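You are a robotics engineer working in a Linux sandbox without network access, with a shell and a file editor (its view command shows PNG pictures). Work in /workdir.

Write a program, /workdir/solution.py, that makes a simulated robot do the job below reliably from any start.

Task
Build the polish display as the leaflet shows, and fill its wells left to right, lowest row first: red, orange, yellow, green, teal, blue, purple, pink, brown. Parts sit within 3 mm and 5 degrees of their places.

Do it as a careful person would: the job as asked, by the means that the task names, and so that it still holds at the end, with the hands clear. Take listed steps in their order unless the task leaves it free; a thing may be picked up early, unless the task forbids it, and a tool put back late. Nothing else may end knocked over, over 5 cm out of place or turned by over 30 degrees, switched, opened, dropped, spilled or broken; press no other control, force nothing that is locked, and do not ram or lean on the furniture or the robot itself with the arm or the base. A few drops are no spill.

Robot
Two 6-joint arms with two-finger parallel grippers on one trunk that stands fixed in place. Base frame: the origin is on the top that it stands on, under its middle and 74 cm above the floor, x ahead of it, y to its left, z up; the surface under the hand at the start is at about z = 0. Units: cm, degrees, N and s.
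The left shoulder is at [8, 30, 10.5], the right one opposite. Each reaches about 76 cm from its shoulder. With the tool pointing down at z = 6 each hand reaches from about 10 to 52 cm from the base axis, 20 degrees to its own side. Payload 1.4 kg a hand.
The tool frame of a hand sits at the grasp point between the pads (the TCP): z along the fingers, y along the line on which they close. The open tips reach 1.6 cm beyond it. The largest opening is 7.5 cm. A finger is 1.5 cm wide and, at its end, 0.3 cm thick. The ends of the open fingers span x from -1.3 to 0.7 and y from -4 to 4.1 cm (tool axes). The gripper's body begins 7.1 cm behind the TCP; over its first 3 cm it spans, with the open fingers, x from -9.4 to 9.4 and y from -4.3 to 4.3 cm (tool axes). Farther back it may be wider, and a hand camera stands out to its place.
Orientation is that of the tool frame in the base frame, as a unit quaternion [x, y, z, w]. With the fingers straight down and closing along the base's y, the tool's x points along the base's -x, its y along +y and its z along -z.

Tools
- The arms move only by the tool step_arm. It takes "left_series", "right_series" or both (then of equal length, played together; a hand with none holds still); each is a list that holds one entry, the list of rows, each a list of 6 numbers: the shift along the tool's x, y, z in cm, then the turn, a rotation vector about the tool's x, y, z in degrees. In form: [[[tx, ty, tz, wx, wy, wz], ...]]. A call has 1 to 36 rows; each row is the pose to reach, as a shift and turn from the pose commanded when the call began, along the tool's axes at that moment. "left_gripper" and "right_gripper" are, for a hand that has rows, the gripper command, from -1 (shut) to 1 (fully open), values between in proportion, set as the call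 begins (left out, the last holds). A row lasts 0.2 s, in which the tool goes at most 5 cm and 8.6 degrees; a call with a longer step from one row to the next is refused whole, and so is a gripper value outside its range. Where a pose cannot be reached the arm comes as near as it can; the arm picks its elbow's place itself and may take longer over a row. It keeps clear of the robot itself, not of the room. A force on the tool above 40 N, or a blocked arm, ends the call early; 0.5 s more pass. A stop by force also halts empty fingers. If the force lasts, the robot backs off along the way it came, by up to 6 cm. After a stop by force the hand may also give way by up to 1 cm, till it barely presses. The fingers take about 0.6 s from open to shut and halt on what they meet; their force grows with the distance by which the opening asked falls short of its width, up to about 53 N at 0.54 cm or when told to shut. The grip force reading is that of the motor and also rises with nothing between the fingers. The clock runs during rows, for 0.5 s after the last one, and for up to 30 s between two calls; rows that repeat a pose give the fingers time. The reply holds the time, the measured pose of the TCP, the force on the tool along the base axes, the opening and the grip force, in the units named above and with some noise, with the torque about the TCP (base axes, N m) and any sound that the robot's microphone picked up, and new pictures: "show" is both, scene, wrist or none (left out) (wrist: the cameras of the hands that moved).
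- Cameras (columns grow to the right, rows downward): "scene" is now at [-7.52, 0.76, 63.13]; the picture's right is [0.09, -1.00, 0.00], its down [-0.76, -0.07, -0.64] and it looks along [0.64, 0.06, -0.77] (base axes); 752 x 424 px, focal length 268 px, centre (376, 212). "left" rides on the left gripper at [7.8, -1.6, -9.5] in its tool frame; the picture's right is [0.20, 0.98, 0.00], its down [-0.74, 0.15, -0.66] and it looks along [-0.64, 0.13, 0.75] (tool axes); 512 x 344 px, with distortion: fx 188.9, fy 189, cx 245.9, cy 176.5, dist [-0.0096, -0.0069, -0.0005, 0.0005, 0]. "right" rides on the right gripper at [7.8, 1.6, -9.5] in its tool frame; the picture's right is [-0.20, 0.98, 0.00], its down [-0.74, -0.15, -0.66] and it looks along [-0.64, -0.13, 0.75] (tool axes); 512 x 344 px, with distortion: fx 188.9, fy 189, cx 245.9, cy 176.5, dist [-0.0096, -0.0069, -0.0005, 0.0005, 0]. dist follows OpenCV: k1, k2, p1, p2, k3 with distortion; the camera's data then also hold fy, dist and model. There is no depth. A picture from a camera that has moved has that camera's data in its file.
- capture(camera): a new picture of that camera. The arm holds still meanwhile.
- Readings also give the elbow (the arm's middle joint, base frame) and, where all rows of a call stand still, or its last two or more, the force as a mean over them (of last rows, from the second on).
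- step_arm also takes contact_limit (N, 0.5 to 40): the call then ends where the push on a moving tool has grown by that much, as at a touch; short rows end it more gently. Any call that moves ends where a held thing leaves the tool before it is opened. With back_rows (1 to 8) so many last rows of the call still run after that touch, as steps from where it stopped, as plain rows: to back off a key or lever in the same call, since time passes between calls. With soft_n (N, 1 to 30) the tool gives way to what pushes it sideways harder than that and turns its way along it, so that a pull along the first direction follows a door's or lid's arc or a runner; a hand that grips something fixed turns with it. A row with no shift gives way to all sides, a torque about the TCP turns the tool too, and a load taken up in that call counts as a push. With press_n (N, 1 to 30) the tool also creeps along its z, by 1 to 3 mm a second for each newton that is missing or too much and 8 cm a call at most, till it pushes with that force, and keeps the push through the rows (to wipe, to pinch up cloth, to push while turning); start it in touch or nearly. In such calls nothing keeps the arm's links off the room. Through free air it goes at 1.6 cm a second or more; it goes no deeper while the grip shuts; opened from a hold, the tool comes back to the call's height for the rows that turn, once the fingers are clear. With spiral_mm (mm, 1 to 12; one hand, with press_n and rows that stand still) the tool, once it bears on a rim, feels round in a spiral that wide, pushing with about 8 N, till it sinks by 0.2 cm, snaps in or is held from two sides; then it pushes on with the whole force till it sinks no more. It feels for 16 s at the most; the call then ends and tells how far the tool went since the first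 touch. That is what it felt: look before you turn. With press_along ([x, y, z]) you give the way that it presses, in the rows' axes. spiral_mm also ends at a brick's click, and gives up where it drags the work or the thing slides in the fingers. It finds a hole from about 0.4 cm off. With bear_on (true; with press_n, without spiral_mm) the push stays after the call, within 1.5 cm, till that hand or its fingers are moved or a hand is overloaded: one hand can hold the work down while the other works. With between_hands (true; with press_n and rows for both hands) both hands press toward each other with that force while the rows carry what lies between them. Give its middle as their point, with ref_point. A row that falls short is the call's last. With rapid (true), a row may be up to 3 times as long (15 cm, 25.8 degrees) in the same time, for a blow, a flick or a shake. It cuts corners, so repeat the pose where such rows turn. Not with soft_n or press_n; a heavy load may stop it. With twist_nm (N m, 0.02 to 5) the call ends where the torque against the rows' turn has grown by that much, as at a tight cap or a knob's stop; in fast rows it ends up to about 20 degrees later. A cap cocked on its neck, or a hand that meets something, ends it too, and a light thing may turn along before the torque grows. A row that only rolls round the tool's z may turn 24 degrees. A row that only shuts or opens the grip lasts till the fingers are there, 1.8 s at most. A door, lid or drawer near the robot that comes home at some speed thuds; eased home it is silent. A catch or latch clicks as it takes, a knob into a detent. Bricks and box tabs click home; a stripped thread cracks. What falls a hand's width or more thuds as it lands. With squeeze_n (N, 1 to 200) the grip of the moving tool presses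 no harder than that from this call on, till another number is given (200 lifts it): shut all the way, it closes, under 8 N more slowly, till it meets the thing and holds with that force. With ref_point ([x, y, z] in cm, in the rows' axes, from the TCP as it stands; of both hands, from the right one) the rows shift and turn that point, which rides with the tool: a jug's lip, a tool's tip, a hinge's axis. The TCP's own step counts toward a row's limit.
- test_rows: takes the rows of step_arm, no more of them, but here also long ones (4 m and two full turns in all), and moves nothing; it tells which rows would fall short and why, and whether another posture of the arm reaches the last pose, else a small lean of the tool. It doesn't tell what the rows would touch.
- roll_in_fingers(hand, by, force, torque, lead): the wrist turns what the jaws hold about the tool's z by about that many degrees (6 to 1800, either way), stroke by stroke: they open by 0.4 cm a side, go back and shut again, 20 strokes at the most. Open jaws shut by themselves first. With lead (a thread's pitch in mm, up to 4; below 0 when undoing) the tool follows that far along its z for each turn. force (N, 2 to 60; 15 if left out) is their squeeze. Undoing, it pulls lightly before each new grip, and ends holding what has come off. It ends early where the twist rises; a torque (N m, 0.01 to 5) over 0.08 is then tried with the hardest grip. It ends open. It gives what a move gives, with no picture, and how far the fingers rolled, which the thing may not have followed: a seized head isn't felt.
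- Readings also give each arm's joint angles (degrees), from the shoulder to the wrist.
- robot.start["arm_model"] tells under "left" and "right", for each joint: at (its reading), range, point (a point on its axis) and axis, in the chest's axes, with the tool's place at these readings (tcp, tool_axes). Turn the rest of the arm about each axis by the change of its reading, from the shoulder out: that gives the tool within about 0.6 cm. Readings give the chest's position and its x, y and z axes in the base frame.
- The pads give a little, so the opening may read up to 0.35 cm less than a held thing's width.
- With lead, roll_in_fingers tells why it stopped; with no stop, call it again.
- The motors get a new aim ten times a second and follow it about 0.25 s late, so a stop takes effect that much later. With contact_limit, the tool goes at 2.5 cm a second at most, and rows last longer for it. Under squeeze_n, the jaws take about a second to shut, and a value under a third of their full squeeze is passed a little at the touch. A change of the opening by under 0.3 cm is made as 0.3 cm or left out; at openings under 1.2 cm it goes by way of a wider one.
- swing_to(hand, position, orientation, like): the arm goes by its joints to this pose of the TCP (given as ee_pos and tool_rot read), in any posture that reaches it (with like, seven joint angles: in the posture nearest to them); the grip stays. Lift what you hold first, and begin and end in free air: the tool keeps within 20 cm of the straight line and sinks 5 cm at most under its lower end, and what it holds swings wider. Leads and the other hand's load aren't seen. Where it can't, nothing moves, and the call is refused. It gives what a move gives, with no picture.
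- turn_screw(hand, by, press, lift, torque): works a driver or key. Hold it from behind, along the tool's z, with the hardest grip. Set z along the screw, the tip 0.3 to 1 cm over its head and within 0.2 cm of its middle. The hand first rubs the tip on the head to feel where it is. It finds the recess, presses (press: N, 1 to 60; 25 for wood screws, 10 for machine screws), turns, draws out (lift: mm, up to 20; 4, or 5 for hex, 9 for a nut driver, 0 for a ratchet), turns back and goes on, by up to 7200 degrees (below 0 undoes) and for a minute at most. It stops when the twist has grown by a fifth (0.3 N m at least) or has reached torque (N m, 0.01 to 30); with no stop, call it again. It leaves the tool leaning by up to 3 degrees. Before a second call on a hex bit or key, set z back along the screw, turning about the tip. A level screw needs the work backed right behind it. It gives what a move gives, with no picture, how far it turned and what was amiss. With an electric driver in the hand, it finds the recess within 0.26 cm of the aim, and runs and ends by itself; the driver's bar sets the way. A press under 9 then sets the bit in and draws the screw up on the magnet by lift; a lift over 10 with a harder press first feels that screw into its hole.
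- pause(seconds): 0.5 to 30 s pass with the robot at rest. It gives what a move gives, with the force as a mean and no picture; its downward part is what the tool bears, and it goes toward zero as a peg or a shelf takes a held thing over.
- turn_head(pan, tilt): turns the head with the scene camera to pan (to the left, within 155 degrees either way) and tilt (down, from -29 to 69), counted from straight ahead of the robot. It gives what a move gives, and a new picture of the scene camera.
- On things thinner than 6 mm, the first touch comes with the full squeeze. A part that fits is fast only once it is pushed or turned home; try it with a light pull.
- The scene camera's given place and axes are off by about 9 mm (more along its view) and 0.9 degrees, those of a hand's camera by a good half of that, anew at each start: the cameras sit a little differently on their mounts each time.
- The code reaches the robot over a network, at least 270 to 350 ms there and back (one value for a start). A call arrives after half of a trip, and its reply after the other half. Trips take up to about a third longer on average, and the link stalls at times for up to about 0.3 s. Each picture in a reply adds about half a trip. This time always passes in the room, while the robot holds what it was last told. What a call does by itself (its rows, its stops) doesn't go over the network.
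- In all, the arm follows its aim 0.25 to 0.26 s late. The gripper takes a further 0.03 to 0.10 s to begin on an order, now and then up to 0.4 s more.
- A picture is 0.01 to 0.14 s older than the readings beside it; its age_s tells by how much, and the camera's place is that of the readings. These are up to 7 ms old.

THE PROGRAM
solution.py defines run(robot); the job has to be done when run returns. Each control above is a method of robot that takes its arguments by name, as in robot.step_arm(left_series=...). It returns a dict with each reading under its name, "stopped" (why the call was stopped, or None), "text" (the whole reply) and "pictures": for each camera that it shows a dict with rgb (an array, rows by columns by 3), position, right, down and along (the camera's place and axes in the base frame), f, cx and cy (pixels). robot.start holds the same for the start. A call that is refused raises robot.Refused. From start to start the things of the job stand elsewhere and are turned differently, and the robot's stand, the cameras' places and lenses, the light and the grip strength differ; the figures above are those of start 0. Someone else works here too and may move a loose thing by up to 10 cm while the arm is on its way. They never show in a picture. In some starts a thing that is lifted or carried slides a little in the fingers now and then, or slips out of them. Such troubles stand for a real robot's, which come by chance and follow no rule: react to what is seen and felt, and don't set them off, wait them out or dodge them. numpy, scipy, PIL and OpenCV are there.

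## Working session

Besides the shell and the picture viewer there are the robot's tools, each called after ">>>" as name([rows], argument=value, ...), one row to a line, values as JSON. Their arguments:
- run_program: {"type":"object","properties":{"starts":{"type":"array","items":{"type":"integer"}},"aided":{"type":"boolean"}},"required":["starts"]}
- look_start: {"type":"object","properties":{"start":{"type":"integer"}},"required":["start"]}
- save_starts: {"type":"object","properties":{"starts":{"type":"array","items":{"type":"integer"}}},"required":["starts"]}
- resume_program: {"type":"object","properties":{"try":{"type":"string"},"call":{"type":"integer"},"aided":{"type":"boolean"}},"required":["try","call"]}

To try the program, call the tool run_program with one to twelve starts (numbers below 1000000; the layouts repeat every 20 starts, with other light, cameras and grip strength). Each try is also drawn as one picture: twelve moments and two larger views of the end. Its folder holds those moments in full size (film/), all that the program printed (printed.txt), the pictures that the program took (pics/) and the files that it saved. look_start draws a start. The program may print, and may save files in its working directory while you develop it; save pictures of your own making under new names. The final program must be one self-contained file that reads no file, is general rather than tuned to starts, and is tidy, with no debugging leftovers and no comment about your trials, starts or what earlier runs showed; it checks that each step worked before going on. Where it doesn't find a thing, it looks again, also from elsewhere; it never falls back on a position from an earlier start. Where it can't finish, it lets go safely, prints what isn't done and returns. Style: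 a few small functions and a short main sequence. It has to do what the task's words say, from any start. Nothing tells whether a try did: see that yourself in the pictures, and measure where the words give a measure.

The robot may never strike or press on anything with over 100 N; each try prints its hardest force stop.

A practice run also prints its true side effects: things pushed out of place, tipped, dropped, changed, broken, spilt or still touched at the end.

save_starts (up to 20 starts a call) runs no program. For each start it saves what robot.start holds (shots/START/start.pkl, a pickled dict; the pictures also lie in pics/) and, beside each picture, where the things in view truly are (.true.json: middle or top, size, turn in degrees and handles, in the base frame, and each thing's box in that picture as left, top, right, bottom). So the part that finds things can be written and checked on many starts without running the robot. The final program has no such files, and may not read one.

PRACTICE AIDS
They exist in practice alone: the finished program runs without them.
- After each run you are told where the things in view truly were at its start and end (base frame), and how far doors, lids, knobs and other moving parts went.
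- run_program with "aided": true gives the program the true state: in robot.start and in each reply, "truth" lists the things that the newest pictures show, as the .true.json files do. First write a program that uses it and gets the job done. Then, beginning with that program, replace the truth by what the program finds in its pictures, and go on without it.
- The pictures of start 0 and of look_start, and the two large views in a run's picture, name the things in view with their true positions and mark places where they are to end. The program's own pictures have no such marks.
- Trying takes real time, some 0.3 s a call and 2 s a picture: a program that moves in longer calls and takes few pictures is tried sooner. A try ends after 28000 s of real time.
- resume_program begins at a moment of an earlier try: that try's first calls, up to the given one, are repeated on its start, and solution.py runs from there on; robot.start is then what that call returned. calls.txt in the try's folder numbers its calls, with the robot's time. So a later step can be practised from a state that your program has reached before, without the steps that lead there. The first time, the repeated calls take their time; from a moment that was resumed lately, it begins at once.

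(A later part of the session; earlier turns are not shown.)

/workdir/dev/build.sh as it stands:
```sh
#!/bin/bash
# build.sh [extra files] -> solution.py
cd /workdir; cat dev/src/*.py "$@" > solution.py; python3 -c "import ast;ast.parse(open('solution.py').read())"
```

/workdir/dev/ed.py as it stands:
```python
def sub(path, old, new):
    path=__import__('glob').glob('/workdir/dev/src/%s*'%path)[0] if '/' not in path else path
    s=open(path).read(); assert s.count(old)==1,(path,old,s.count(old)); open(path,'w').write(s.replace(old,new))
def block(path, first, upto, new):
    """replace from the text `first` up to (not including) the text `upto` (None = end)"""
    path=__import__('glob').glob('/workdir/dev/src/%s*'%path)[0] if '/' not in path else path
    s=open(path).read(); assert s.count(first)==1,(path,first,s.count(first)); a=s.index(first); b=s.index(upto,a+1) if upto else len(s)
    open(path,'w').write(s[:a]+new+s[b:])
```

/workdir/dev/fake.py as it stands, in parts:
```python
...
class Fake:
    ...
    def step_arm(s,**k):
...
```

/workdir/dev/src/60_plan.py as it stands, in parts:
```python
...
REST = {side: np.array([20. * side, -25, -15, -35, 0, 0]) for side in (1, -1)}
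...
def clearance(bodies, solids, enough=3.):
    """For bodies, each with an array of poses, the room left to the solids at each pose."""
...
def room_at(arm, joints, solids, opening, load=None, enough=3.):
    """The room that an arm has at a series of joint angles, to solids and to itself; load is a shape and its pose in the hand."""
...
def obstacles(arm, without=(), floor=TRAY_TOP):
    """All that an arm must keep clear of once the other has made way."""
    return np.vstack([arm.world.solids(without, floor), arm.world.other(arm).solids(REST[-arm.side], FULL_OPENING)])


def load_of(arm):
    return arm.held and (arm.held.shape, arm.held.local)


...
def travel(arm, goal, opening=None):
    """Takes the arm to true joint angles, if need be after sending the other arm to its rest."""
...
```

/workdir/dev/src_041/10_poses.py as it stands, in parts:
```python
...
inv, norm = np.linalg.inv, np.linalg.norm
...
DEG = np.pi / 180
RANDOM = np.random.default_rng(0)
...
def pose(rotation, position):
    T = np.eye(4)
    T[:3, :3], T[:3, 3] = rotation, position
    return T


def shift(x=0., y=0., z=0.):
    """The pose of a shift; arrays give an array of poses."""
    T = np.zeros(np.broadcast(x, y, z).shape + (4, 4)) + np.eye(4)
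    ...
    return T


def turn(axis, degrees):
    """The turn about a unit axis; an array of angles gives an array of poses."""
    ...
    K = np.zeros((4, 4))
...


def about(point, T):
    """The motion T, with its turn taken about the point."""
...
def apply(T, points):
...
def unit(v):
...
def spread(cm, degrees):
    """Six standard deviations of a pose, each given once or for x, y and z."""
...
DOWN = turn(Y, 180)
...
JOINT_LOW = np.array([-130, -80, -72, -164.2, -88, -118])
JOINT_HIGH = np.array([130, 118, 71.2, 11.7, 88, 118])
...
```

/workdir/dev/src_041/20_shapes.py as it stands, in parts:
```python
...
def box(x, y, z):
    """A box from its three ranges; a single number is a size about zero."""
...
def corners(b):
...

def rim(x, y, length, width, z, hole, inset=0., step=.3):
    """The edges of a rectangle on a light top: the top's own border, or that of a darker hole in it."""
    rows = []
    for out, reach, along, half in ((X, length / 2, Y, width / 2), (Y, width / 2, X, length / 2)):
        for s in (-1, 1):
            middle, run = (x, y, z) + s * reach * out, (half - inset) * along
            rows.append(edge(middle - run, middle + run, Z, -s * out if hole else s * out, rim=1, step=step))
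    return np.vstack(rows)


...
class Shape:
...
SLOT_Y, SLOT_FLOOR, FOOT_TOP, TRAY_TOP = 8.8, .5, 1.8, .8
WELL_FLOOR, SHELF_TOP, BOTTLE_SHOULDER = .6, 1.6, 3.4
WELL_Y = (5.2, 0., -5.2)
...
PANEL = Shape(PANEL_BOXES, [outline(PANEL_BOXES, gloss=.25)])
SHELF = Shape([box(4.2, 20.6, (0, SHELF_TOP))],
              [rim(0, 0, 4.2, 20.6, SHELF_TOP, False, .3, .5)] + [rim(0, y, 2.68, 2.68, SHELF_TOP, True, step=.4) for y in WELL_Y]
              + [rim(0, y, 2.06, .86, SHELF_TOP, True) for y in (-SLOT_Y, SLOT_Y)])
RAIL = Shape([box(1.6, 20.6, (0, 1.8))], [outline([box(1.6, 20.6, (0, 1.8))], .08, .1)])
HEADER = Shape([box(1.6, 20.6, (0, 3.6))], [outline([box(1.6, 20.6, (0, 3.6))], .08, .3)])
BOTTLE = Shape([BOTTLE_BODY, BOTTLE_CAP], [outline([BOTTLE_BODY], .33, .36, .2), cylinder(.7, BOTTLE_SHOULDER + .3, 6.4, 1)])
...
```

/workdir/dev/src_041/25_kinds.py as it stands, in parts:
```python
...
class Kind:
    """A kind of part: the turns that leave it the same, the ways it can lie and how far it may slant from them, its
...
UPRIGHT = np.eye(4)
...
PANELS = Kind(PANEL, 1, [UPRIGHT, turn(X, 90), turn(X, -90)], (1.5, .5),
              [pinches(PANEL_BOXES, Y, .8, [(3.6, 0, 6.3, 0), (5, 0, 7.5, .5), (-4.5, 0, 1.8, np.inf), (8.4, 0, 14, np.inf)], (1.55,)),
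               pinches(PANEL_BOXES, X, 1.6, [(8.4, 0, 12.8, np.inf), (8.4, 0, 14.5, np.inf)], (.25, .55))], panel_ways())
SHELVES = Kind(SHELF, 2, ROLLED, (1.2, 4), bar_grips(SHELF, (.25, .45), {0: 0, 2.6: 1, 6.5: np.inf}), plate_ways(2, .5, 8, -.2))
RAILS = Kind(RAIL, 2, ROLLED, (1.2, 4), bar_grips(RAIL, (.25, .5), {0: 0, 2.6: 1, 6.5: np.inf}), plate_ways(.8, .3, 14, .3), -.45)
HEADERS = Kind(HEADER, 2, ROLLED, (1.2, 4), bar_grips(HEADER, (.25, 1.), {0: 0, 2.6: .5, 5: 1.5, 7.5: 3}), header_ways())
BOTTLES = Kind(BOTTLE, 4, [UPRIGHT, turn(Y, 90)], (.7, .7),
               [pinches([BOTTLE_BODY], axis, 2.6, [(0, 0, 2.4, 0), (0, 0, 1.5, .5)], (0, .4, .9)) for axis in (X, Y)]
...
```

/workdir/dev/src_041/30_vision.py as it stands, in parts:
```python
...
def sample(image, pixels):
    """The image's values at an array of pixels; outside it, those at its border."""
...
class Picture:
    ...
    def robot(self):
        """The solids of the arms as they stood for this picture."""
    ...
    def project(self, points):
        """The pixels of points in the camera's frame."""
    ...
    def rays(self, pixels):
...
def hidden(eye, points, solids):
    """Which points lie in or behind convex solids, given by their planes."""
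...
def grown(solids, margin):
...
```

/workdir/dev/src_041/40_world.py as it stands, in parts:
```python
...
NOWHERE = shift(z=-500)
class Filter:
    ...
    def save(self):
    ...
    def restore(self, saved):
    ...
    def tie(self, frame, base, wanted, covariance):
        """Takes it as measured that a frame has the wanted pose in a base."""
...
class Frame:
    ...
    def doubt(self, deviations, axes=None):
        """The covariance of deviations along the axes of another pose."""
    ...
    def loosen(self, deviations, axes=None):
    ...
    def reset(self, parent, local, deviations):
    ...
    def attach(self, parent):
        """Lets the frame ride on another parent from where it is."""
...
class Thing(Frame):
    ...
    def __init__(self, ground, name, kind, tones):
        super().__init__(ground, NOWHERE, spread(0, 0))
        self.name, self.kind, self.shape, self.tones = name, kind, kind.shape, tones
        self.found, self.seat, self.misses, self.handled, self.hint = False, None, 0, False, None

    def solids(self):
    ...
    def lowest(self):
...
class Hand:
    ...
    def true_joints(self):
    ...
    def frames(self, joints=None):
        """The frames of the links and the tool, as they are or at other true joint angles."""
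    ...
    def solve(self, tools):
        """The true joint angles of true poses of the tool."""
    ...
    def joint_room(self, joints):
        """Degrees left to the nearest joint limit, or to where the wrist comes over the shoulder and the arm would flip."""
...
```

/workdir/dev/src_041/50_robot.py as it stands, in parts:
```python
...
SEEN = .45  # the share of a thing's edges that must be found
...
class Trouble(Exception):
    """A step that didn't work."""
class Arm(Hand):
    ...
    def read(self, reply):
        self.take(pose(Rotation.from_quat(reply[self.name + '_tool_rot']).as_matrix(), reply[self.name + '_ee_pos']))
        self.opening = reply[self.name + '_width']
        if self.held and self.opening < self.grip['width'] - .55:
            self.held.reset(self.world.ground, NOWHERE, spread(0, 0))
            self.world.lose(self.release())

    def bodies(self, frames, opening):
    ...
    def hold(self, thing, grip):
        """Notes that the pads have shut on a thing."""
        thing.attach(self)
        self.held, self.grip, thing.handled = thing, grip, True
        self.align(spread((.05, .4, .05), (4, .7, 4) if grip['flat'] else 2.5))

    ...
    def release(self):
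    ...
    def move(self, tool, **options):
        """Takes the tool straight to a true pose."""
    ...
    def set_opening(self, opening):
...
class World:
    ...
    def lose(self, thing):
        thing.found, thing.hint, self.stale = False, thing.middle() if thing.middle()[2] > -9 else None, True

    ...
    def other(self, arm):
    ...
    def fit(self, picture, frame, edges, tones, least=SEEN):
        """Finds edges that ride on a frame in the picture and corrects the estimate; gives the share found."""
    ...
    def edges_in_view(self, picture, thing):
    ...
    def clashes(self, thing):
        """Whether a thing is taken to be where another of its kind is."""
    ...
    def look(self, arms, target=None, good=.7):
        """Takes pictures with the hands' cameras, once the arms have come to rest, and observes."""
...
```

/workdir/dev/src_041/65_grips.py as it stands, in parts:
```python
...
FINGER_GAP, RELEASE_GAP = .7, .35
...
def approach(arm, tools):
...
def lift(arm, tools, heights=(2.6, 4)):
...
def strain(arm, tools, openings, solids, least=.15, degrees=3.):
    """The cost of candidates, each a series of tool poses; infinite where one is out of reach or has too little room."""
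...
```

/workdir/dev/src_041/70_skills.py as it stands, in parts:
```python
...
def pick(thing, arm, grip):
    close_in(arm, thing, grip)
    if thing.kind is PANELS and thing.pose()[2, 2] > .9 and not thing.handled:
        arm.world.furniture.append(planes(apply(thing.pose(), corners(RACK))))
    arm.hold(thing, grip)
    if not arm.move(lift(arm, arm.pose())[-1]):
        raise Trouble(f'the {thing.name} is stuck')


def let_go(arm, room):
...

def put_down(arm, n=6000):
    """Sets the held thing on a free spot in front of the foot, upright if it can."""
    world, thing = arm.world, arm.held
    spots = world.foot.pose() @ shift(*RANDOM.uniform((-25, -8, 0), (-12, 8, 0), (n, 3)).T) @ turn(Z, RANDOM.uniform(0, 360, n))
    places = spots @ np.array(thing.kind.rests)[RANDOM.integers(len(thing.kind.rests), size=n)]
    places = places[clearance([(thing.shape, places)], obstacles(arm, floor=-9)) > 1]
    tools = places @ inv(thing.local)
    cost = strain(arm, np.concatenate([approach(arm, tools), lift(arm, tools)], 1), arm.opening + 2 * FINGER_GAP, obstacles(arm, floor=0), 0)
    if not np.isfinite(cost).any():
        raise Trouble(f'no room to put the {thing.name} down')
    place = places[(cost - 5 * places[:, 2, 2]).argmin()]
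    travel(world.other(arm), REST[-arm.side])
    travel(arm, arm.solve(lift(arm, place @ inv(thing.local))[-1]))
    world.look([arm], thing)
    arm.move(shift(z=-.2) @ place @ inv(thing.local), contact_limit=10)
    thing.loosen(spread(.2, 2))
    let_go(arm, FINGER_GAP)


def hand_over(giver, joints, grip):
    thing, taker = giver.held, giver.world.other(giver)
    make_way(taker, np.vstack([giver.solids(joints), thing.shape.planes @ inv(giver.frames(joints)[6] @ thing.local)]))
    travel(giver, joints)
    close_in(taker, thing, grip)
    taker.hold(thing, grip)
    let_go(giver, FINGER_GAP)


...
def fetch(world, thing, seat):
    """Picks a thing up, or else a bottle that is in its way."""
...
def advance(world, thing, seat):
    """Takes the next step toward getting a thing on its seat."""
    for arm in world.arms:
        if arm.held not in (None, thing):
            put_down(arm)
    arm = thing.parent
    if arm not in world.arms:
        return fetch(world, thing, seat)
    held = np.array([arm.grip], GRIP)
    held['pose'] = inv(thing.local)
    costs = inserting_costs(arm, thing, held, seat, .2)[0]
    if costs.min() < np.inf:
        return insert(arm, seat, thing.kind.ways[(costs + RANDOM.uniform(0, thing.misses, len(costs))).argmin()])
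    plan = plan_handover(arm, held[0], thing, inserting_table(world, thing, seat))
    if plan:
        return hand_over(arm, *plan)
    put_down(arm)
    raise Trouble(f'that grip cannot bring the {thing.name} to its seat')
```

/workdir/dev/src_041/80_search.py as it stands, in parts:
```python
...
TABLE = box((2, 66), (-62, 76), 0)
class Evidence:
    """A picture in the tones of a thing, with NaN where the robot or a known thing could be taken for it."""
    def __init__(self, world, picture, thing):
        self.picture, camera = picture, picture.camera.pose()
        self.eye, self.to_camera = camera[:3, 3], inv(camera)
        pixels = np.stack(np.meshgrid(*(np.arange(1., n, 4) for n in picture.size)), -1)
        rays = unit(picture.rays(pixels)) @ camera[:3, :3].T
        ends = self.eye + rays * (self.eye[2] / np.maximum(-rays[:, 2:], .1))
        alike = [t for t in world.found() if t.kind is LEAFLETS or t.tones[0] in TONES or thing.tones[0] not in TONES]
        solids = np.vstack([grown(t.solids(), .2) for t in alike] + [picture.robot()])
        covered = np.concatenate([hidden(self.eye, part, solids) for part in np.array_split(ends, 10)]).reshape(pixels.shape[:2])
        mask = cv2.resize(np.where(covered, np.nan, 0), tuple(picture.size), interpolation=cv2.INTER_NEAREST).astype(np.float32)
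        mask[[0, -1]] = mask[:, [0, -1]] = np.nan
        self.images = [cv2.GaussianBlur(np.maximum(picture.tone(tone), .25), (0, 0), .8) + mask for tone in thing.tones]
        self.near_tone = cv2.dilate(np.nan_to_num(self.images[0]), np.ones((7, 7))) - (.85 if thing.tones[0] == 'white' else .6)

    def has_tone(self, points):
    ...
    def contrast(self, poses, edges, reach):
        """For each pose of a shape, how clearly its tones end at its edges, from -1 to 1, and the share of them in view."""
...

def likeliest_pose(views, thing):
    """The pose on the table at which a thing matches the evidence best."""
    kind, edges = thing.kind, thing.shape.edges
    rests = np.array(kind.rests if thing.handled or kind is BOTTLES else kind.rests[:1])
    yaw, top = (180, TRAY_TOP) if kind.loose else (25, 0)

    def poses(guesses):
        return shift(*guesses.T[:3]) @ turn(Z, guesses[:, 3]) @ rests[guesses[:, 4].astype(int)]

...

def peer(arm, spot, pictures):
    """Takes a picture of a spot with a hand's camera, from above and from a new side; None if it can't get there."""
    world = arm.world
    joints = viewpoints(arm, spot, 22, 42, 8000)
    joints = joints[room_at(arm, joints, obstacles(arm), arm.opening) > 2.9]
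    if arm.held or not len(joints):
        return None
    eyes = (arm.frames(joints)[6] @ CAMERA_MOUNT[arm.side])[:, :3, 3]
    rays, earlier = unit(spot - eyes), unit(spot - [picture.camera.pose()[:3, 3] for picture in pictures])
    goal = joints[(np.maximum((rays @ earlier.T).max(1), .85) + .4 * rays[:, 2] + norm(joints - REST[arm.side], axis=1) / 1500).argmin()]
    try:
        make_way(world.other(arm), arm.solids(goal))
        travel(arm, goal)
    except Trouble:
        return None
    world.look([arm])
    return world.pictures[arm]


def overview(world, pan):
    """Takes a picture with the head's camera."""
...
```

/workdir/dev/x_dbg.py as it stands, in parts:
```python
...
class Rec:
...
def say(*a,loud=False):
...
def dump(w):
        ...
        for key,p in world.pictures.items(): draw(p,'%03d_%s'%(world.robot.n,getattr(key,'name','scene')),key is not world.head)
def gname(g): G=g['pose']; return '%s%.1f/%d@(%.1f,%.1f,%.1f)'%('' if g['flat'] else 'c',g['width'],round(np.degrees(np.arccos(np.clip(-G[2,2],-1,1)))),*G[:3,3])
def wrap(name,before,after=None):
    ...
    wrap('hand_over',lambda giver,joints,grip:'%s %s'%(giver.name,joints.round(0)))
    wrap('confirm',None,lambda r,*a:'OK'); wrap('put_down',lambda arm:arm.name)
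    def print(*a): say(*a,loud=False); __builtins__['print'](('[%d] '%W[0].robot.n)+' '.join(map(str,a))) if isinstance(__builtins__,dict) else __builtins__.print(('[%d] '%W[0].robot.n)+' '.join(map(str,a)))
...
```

View /workdir/runs/041_start30/film.png

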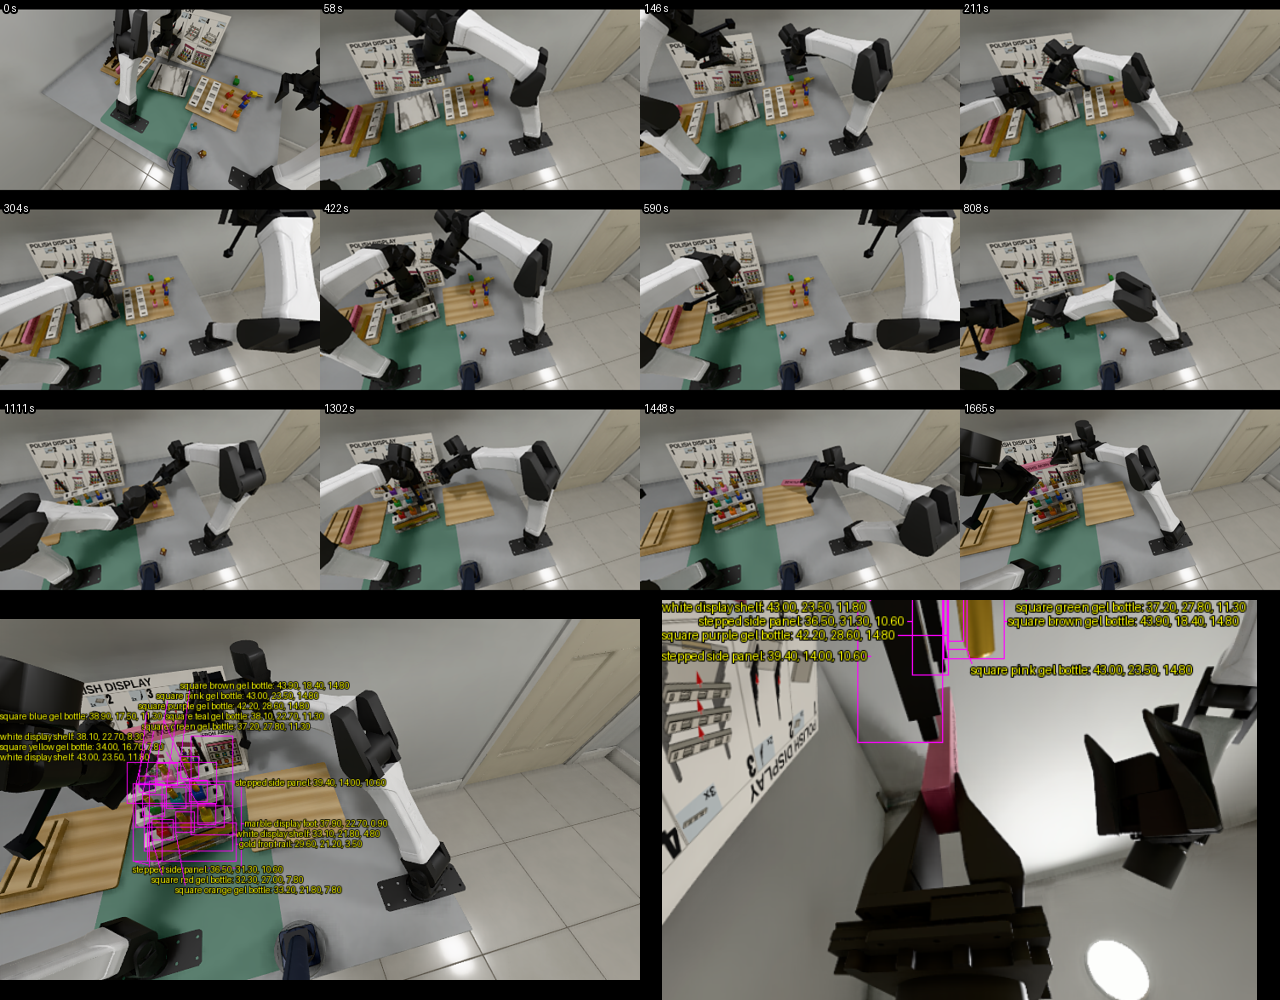

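```bash
cd /workdir && cat > /tmp/e.py <<'EOF'
exec(open('/workdir/dev/ed.py').read())
# ---- shapes: the shelf's underside
sub('20','''def rim(x, y, length, width, z, hole, inset=0., step=.3):
    """The edges of a rectangle on a light top: the top's own border, or that of a darker hole in it."""''',
'''def rim(x, y, length, width, z, hole, inset=0., step=.3, face=Z):
    """The edges of a rectangle on a light face: the face's own border, or that of a darker hole in it."""''')
sub('20',"middle + run, Z, -s * out","middle + run, face, -s * out")
block('20','SHELF = Shape(','RAIL = Shape','''SHELF = Shape([box(4.2, 20.6, (0, SHELF_TOP))],
              [rim(0, y, 2.68, 2.68, SHELF_TOP, True, step=.4) for y in WELL_Y]
              + [rim(0, 0, 4.2, 20.6, z, False, .3, .5, face) for z, face in ((SHELF_TOP, Z), (0, -Z))]
              + [rim(0, y, 2.06, .86, z, True, face=face) for z, face in ((SHELF_TOP, Z), (0, -Z)) for y in (-SLOT_Y, SLOT_Y)])
''')
# ---- kinds
sub('25','''BOTTLES = Kind(''','''# For each bar: the rolls about its length that its outline doesn't tell apart, a face with dark holes that the others
# lack, the places of these along it, and how far beside them the face is plain.
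HOLES = {SHELVES: ((0, 180), shift(z=SHELF_TOP), WELL_Y, 2.2), RAILS: ((0, 90, -90, 180), DOWN, (-SLOT_Y, SLOT_Y), 1.),
         HEADERS: ((0, 180), DOWN, (-SLOT_Y, SLOT_Y), 1.)}
BOTTLES = Kind(''')
s=open(__import__('glob').glob('/workdir/dev/src/25*')[0]).read()
a=s.index('# For each bar:'); b=s.index('BOTTLES = Kind(')
s=s[:a]+s[b:].rstrip('\n')+'\n'+s[a:b]+'\n\n'
open(__import__('glob').glob('/workdir/dev/src/25*')[0],'w').write(s)
# ---- world
sub('40',"self.misses, self.handled, self.hint","self.misses, self.tumbled, self.hint")
sub('50','''            self.held.reset(self.world.ground, NOWHERE, spread(0, 0))
            self.world.lose(self.release())
''','''            thing = self.release()
            self.world.lose(thing)
            thing.hint[2] = 2
            thing.reset(self.world.ground, NOWHERE, spread(0, 0))
''')
sub('50',"self.held, self.grip, thing.handled = thing, grip, True","self.held, self.grip = thing, grip.copy()")
sub('50',"thing.found, thing.hint, self.stale = False, thing.middle() if thing.middle()[2] > -9 else None, True",
 "thing.found, thing.tumbled, thing.hint, self.stale = False, True, thing.middle(), True")
# ---- skills
sub('70',"and not thing.handled:","and not thing.tumbled:")
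block('70','def put_down(','def hand_over(','''def put_down(arm, n=8000):
    """Sets the held thing on a free spot, as near to the front of the foot and as upright as the grip allows."""
    world, thing = arm.world, arm.held
    (x, y), slant = RANDOM.normal(size=(2, n)) * ((4,), (10,)), np.maximum(RANDOM.uniform(-90, 60, n), 0)
    rests = np.array(thing.kind.rests)[RANDOM.integers(len(thing.kind.rests), size=n)]
    yaws = turn(Z, RANDOM.uniform(0, 360, (2, n)))
    places = world.foot.pose() @ shift(x - 18, y) @ yaws[0] @ turn(X, slant) @ yaws[1] @ rests
    places[:, 2, 3] -= apply(places, np.vstack([corners(b) for b in thing.shape.boxes]))[..., 2].min(1)
    tools = places @ inv(thing.local)
    cost = strain(arm, np.concatenate([approach(arm, tools), lift(arm, tools)], 1), arm.opening + 2 * FINGER_GAP, obstacles(arm, floor=0), 0)
    cost[clearance([(thing.shape, places)], obstacles(arm, floor=-9)) < 1] = np.inf
    best = (cost + .3 * np.hypot(x, y) + slant + 20 * (slant > 0) - 5 * places[:, 2, 2]).argmin()
    if cost[best] == np.inf:
        raise Trouble(f'no room to put the {thing.name} down')
    travel(world.other(arm), REST[-arm.side])
    travel(arm, arm.solve(lift(arm, tools[best])[-1]))
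    world.look([arm], thing)
    arm.move(shift(z=-.2) @ places[best] @ inv(thing.local), contact_limit=10)
    thing.loosen(spread(.2, 2))
    let_go(arm, FINGER_GAP)
    if slant[best]:
        world.lose(thing)


def darkness(arm, face, holes, beside, n=60000):
    """Shows a face of the held thing to the head's camera; tells how much darker than beside them it is at the places
    of holes, or None if it can't be shown."""
    world, thing, eye = arm.world, arm.held, arm.world.head.pose()[:3, 3]
    spots = np.array([[(0, y + off, 0) for off in (-beside, beside, -.25, 0, .25)] for y in holes])
    joints = RANDOM.uniform(JOINT_LOW, JOINT_HIGH, (n, 6))
    faces = arm.frames(joints)[6] @ thing.local @ face
    facing = (unit(eye - faces[:, :3, 3]) * faces[:, :3, 2]).sum(1)
    joints = joints[(facing > .75) & (norm(faces[:, :3, 3] - (24, 0, 28), axis=1) < 17) & (arm.joint_room(joints) > 5)]
    joints = joints[room_at(arm, joints, obstacles(arm), arm.opening, load_of(arm)) > 2.9]

    def in_view(q):
        points = apply(arm.frames(q)[6] @ thing.local @ face, spots)
        return points[~hidden(eye, points.reshape(-1, 3), grown(arm.solids(q), .3)).reshape(len(spots), -1).any(1)]

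    goal = max(joints, default=None, key=lambda q: len(in_view(q)) - norm(q - arm.true_joints()) / 200)
    if goal is None:
        return None
    travel(world.other(arm), REST[-arm.side])
    travel(arm, goal)
    x, y, _ = thing.middle()
    picture, points = overview(world, np.arctan2(y, x + 10) / DEG), in_view(arm.true_joints())
    if not len(points):
        return None
    light = sample(picture.rgb.max(2), picture.project(apply(inv(picture.camera.pose()), points)))
    return np.mean(1 - light[:, 2:].min(1) / light[:, :2].min(1))


def find_upside(arm):
    """Finds out which way up a bar is held that may have tumbled, by looking for the face with the holes."""
    thing, scores = arm.held, []
    angles, face, holes, beside = HOLES[thing.kind]
    rolls = about(thing.shape.middle, turn(Y, angles))
    for roll in rolls:
        scores.append(darkness(arm, roll @ face, holes, beside) or .25)
        if scores[-1] > .4:
            break
    roll = rolls[np.argmax(scores)]
    thing.reset(arm, thing.local @ roll, spread(.15, 1.5))
    arm.grip['pose'], thing.tumbled = inv(roll) @ arm.grip['pose'], False


''')
sub('70','''        return fetch(world, thing, seat)
''','''        return fetch(world, thing, seat)
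    if thing.tumbled and thing.kind in HOLES:
        return find_upside(arm)
''')
# ---- search
sub('80',"""        solids = np.vstack([grown(t.solids(), .2) for t in alike] + [picture.robot()])""",
"""        solids = np.vstack([grown(t.solids(), .2) for t in alike if not (thing.tumbled and t is world.foot)] + [picture.robot()])""")
block('80','def likeliest_pose(','def peer(','''def likeliest_pose(views, thing, aslant):
    """How well a thing matches the evidence at best, and at which pose: level on the table, or at any slant and height near its hint."""
    kind, edges = thing.kind, thing.shape.edges
    edges = edges[thing.tumbled | (edges[:, 8] * edges[:, 14] >= 0)]
    rests = np.array(kind.rests if thing.tumbled or kind is BOTTLES else kind.rests[:1])
    yaw, top = (180, TRAY_TOP) if kind.loose else (25, 0)
    ranges = np.array([*TABLE[:2], (0, top), (-yaw, yaw), (0, 0), (0, 0), (0, len(rests))])
    if aslant:
        ranges[:3], ranges[4:6] = box(36, 36, (0, 16)) + thing.hint[:, None] * ((1,), (1,), (0,)), (-45, 45)

    def poses(guesses):
        x, y, z, about_z, about_x, about_y, rest = guesses.T
        return shift(x, y, z) @ turn(Z, about_z) @ (turn(X, about_x) @ turn(Y, about_y) if aslant else UPRIGHT) @ rests[rest.astype(int)]

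    def scores(guesses, reach, count):
        some, places = edges[RANDOM.permutation(len(edges))[:count]], poses(guesses)
        clear, in_view = np.sum([view.contrast(places, some, reach) for view in views], axis=0)
        return clear / (in_view + 1) - .02 * (3 if aslant else (guesses[:, 2] - top / 2) ** 2 + (guesses[:, 6] >= 1))

    batches = []
    for _ in range(100 if aslant else 20 * len(rests) if kind.loose else 8):
        guesses = RANDOM.uniform(*ranges.T, (20000, 7))
        cores = apply(poses(guesses), thing.shape.balls[:, :3].mean(0, keepdims=True))[:, 0]
        votes = np.sum([view.has_tone(cores) for view in views], axis=0)
        guesses = guesses[votes >= max(1 + aslant, (votes.max() + 1) // 2)]
        if len(guesses):
            batches.append(guesses[np.argsort(-scores(guesses, .7, 40))[:10 if kind.loose else 30]])
    if not batches:
        return -1, None
    guesses, sizes = np.vstack(batches), np.ptp(thing.shape.bounds, axis=1)
    tilts = aslant * 2 / np.hypot(sizes[[1, 0]], sizes[2]) / DEG
    scatter = np.linspace(0, 1.5, 30)[:, None] * (1, 1, .5 + aslant / 2, 2 / norm(sizes[:2]) / DEG, *tilts, 0)
    stages = (120, .7, 70), (50, .6, 120), (20, .5, 200), (8, .4, 300), (4, .4, 400)
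    for keep, reach, count in [(len(guesses), 0, 200)] + [stage for stage in stages for _ in range(1 + 2 * aslant)]:
        tries = guesses[:keep, None] + RANDOM.normal(size=(30, 7))[:30 if reach else 1] * scatter[:30 if reach else 1] * reach
        if kind is SHELVES and reach:
            tries[:, -2:] = guesses[:keep, None]
            tries[:, -2:, :3] += poses(guesses[:keep])[:, None, :3, 1] * np.array(WELL_Y[::2])[:, None]
        score = scores(tries.reshape(-1, 7), reach or .7, count).reshape(len(tries), -1)
        order = np.argsort(-score.max(1))
        guesses = tries[order, score.argmax(1)[order]]
    return score.max(), poses(guesses)[0]


def detect(world, pictures, thing):
    """Looks for a thing all over some pictures. One picture vouches for a white thing that hasn't tumbled; others need two
    from different sides."""
    views = [Evidence(world, picture, thing) for picture in pictures]
    _, T, aslant = max(((*likeliest_pose(views, thing, aslant), aslant) for aslant in {False, thing.tumbled}), key=lambda best: best[0])
    if T is None:
        return
    middle, witnesses = apply(T, thing.shape.middle), []
    for view in views:
        clear, in_view = np.ravel(view.contrast(T[None], thing.shape.edges, .4))
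        if clear > (.5 if thing.kind is SHELVES and not thing.tumbled else .3):
            witnesses.append(view)
    if not witnesses:
        return
    thing.hint, rays = middle, unit(middle - [view.eye for view in witnesses])
    if thing.tones[0] == 'white' and not thing.tumbled or (rays @ rays.T).min() < np.cos(20 * DEG):
        camera, before = witnesses[-1].picture.camera, world.filter.save()
        thing.reset(camera, inv(camera.pose()) @ T, spread(.6, 4 + 3 * aslant))
        thing.attach(world.ground)
        if not aslant:
            loose = thing.kind.loose
            lying = thing.doubt(spread((9, 9, .5 if loose else .05), (*thing.kind.slant, 90)), shift(*middle) @ turn(Z, np.arctan2(-T[0, 1], T[1, 1]) / DEG))
            world.filter.tie(thing, world.ground, shift(z=TRAY_TOP / 2 * loose - apply(T, thing.shape.balls[:, :3])[:, 2].min()) @ T, lying)
        thing.found = max(world.fit(view.picture, thing, world.edges_in_view(view.picture, thing), thing.tones) for view in witnesses[::-1]) > SEEN
        if not thing.found or world.clashes(thing):
            world.filter.restore(before)


''')
EOF
python3 /tmp/e.py && tail -12 dev/src/25* && cat dev/x_h4.py | head -40; cat /tmp/cfg.py
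```

```text
HEADERS = Kind(HEADER, 2, ROLLED, (1.2, 4), bar_grips(HEADER, (.25, 1.), {0: 0, 2.6: .5, 5: 1.5, 7.5: 3}), header_ways())
BOTTLES = Kind(BOTTLE, 4, [UPRIGHT, turn(Y, 90)], (.7, .7),
               [pinches([BOTTLE_BODY], axis, 2.6, [(0, 0, 2.4, 0), (0, 0, 1.5, .5)], (0, .4, .9)) for axis in (X, Y)]
               + [pinches([BOTTLE_CAP], axis, 1.4, [(0, 0, 4.9, 1.5)], (.8, 1.3), False) for axis in turn(Z, np.arange(0, 180, 22.5))[:, :3, 0]]
               + [pinches([box(1.4, 1.4, (0, 6.4))], Z, 6.4, [(0, 0, 3.2, np.inf)], (.5, .8))],
               bottle_ways())
# For each bar: the rolls about its length that its outline doesn't tell apart, a face with dark holes that the others
# lack, the places of these along it, and how far beside them the face is plain.
HOLES = {SHELVES: ((0, 180), shift(z=SHELF_TOP), WELL_Y, 2.2), RAILS: ((0, 90, -90, 180), DOWN, (-SLOT_Y, SLOT_Y), 1.),
         HEADERS: ((0, 180), DOWN, (-SLOT_Y, SLOT_Y), 1.)}


HT=[]
def hinge(s,lean,tilt,inset=.3,yaw=2.2,push=1.3,bias=0,down=1.5,zin=0.):
    """s: the end that goes in first"""
    K=[(-inset,s*inset,2.6,-s*lean,-tilt,0),(-inset,s*inset+bias*.4,.8,-s*lean,-tilt,0),(.5,-s*push+bias*.5,.6,-s*lean,-tilt,0),
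       (.4,-s*.7*push+bias*.5,.4,-s*5,0,0),(0,bias*.5,zin,-s*4,0,0),(0,bias*.5,zin,-s*4,0,yaw*.6),(0,bias*.7,zin,-s*down,0,yaw*.6),(0,bias*.7,zin,-s*down,0,-yaw),(0,bias*.7+.3,zin,-s*down,0,yaw),(0,bias*.7-.3,zin,-s*down,0,-yaw),(0,bias*.7,zin,-s*down,0,0),(0,bias*.5,-.3,0,0,0)]
    x,y,z,ax,ay,az=np.transpose(K)
    return shift(x,y,z)@about((-.4,s*9.2,0),turn(Z,az)@turn(X,ax)@turn(Y,ay))
def ends_way(s,K):
    '''keys: x and z of the first end, y toward the second end, x and z of the second end, tilt'''
    x,z,y,x2,z2,tilt=np.transpose(K)
    return shift(x,-s*y,z)@about((-.4,s*9.2,0),turn(Z,s*(x2-x)/17.6/DEG)@turn(X,-s*(z2-z)/17.6/DEG)@turn(Y,-tilt))
def loops(s,tilt=3,z2=.2,y=(-1.4,.6),x=.9,z=0,n=2,lean=12):
    h=lean*DEG*17.6
    return ends_way(s,[(-.3,2.6,-.3,-.3,2.6+h,12),(-.3,.8,-.45,-.3,.8+h,12),(.5,.6,1.1,.5,.6+h,12),(.4,.4,.7,.4,1.9,0),(0,z,-.2,-.4,1.4,0),(0,z,y[0],-.5,1.4,tilt)]
      +[(0,z,y[0],-x,z2,tilt),(0,z,y[0],x,z2,tilt),(0,z,y[1],x*.7,z2,tilt),(0,z,y[1],-x*.7,z2,tilt)]*n+[(0,z,-.3,0,z2,0),(0,-.3,-.2,0,-.5,0)])
def both(inset,lean,bias,amp=1.,z=0):
    K=np.array([(-inset,0,2.8,0,-14,0),(-inset,0,1.15,0,-14,0),(-inset,amp,1.1,0,-14,0),(-inset,-amp,1,0,-14,0),(-inset,.67*amp,1,0,-14,0),(-inset,0,1,0,-14,0),
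       (.7,0,.7,0,-14,.7),(.7,0,.6,0,-14,-.7),(.4,0,.4,0,-2,0),(0,0,-.2,0,-1.5,0)],float); K[:,3]=-lean; K[1:,1]+=bias; K[1:6,2]+=z
    return keyed((-.4,-8.8*np.sign(lean),0),K)
def run(robot):
    w,steps=resumed(robot,STATE); seat=steps[-1][1]; thing=w.things[-1]; arm=thing.parent; R={}
    held=np.array([arm.grip],GRIP); held['pose']=inv(thing.local); costs=inserting_costs(arm,thing,held,seat,.2)[0]
    flip=pose(np.round(thing.kind.ways[costs.argmin()][-1,:3,:3]),0); say('wrist',apply(flip,inv(TOOL@thing.local)[:3,3]),gname(arm.grip),loud=True)
    f=[x for x in robot.start['truth'] if 'foot' in x['name']][0]; F=shift(*f['centre'])@turn(Z,f['yaw']+90)@shift(z=-.9)
    try:
      for rep in range(REPS):
        for name,way in VARIANTS.items():
            way=way@flip; room=arm.joint_room(arm.solve(site(w,seat)@way@inv(thing.local))).min()
            if room<-6: say(name,'out of reach',room); continue
            line_up(arm,seat,way); thing.misses=0
            if KEEP:
                q=w.other(arm).true_joints(); HT.append((w.robot.n,'free',header_truth(w))); travel(w.other(arm),q)
            if rep<TRACE:
                S=site(w,seat); keys=S@way@inv(thing.local); P=np.array([(0,-8.8,0),(0,8.8,0)])
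                for k in range(1,len(keys)-1):
                    arm.follow(between(keys[k-1],keys[k],.25,1.5),pressing=True,contact_limit=25)
                    c,r=(apply(inv(S)@T@flip,P)-P for T in (keys[k]@thing.local,thing.pose())); say('    key',k,'cmd',*c.round(1),'read',*r.round(2))
            work_in(arm,seat,way[-2:] if rep<TRACE else way)
            E=inv(site(w,seat))@thing.pose()@flip; ends=apply(E,[(0,-8.8,0),(0,8.8,0)])-[(0,-8.8,0),(0,8.8,0)]
            code=''.join('o' if abs(e[0])>.55 else 'T' if e[2]>.8 else 'i' for e in ends); t=header_truth(w)
STATE='/workdir/state_026_start7_490.pkl'; REPS=6; KEEP=False; TRACE=0
VARIANTS={'plate':plate_ways(.8,.3,14,.6,.5,-.2)[0],'l6':loops(-1,n=1,x=.6)}
```

```bash
cd /workdir && cat > dev/x_drop.py <<'EOF'
# ---- dev only: lets things fall on purpose, to practise the recovery.  needs CHANCE={kind:p}, MODES
DR=np.random.default_rng(); PLAN={}
def mode_of(t):
    if t not in PLAN: PLAN[t]=DR.choice(list(MODES),p=np.array(list(MODES.values()))/sum(MODES.values())) if DR.random()<CHANCE.get(t.kind,0) else None
    return PLAN[t]
def drop(arm,mode):
    t=arm.held
    if not t or mode_of(t)!=mode: return
    PLAN[t]=None; say('DROP',mode,t.name,apply(inv(arm.world.foot.pose()),t.middle()).round(1),'low %.1f'%t.lowest(),loud=True)
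    arm.world.robot.step_arm(**{arm.name+'_series':[[[0.]*6]*4],arm.name+'_gripper':min(1,2*(arm.opening+1.6)/7.5-1)}); arm.set_opening(0)
_pick=pick
def pick(thing,arm,grip):
    _pick(thing,arm,grip); drop(arm,'lift')
    if mode_of(thing)=='air':
        w=arm.world; n=3000; T=shift(*DR.uniform((16,-25,8),(42,35,20),(n,3)).T); T[:,:3,:3]=Rotation.random(n).as_matrix(); q=arm.solve(T); q=q[arm.joint_room(q)>8]
        q=q[room_at(arm,q,obstacles(arm),arm.opening,load_of(arm))>2.9]; low=apply(arm.frames(q)[6]@thing.local,thing.shape.balls[:,:3])[...,2].min(1); q=q[low<10]
        if len(q): travel(arm,q[0]); drop(arm,'air')
_watch=watch
def watch(arm,thing,place,keep): drop(arm.world.other(arm),'hover'); _watch(arm,thing,place,keep)
_work_in=work_in
def work_in(arm,seat,way): drop(arm,'close'); return _work_in(arm,seat,way)
_install=install
def install(world,things,seat):
    try: _install(world,things,seat)
    except Trouble as e:
        print('FAILED',things[0].name,e)
        if things[0].kind in (PANELS,SHELVES): raise
        things[0].found=True
EOF
cat > /tmp/cfg.py <<'EOF'
CHANCE={SHELVES:.7,RAILS:1,HEADERS:1,BOTTLES:.45}; MODES=dict(lift=1,air=4,hover=3,close=1)
EOF
cat > /tmp/e.py <<'EOF'
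exec(open('/workdir/dev/ed.py').read())
sub('/workdir/dev/x_dbg.py',"    wrap('confirm',None","    wrap('darkness',None,lambda r,*a:r); wrap('find_upside',lambda arm:arm.held.name)\n    wrap('confirm',None")
sub('/workdir/dev/x_dbg.py',"def gname(g)","""_lp=likeliest_pose
def likeliest_pose(views,thing,aslant):
    r=_lp(views,thing,aslant)
    if thing.tumbled and r[1] is not None: say('  detect-lp',aslant,'%.2f'%r[0],apply(r[1],thing.shape.middle).round(1),r[1][2,:3].round(2))
    return r
_ov=overview
def overview(world,pan): r=_ov(world,pan); world.surveying or dump(world); return r
def gname(g)""")
EOF
python3 /tmp/e.py; dev/build.sh dev/x_dbg.py dev/x_drop.py /tmp/cfg.py
```

```text
(no output)
```

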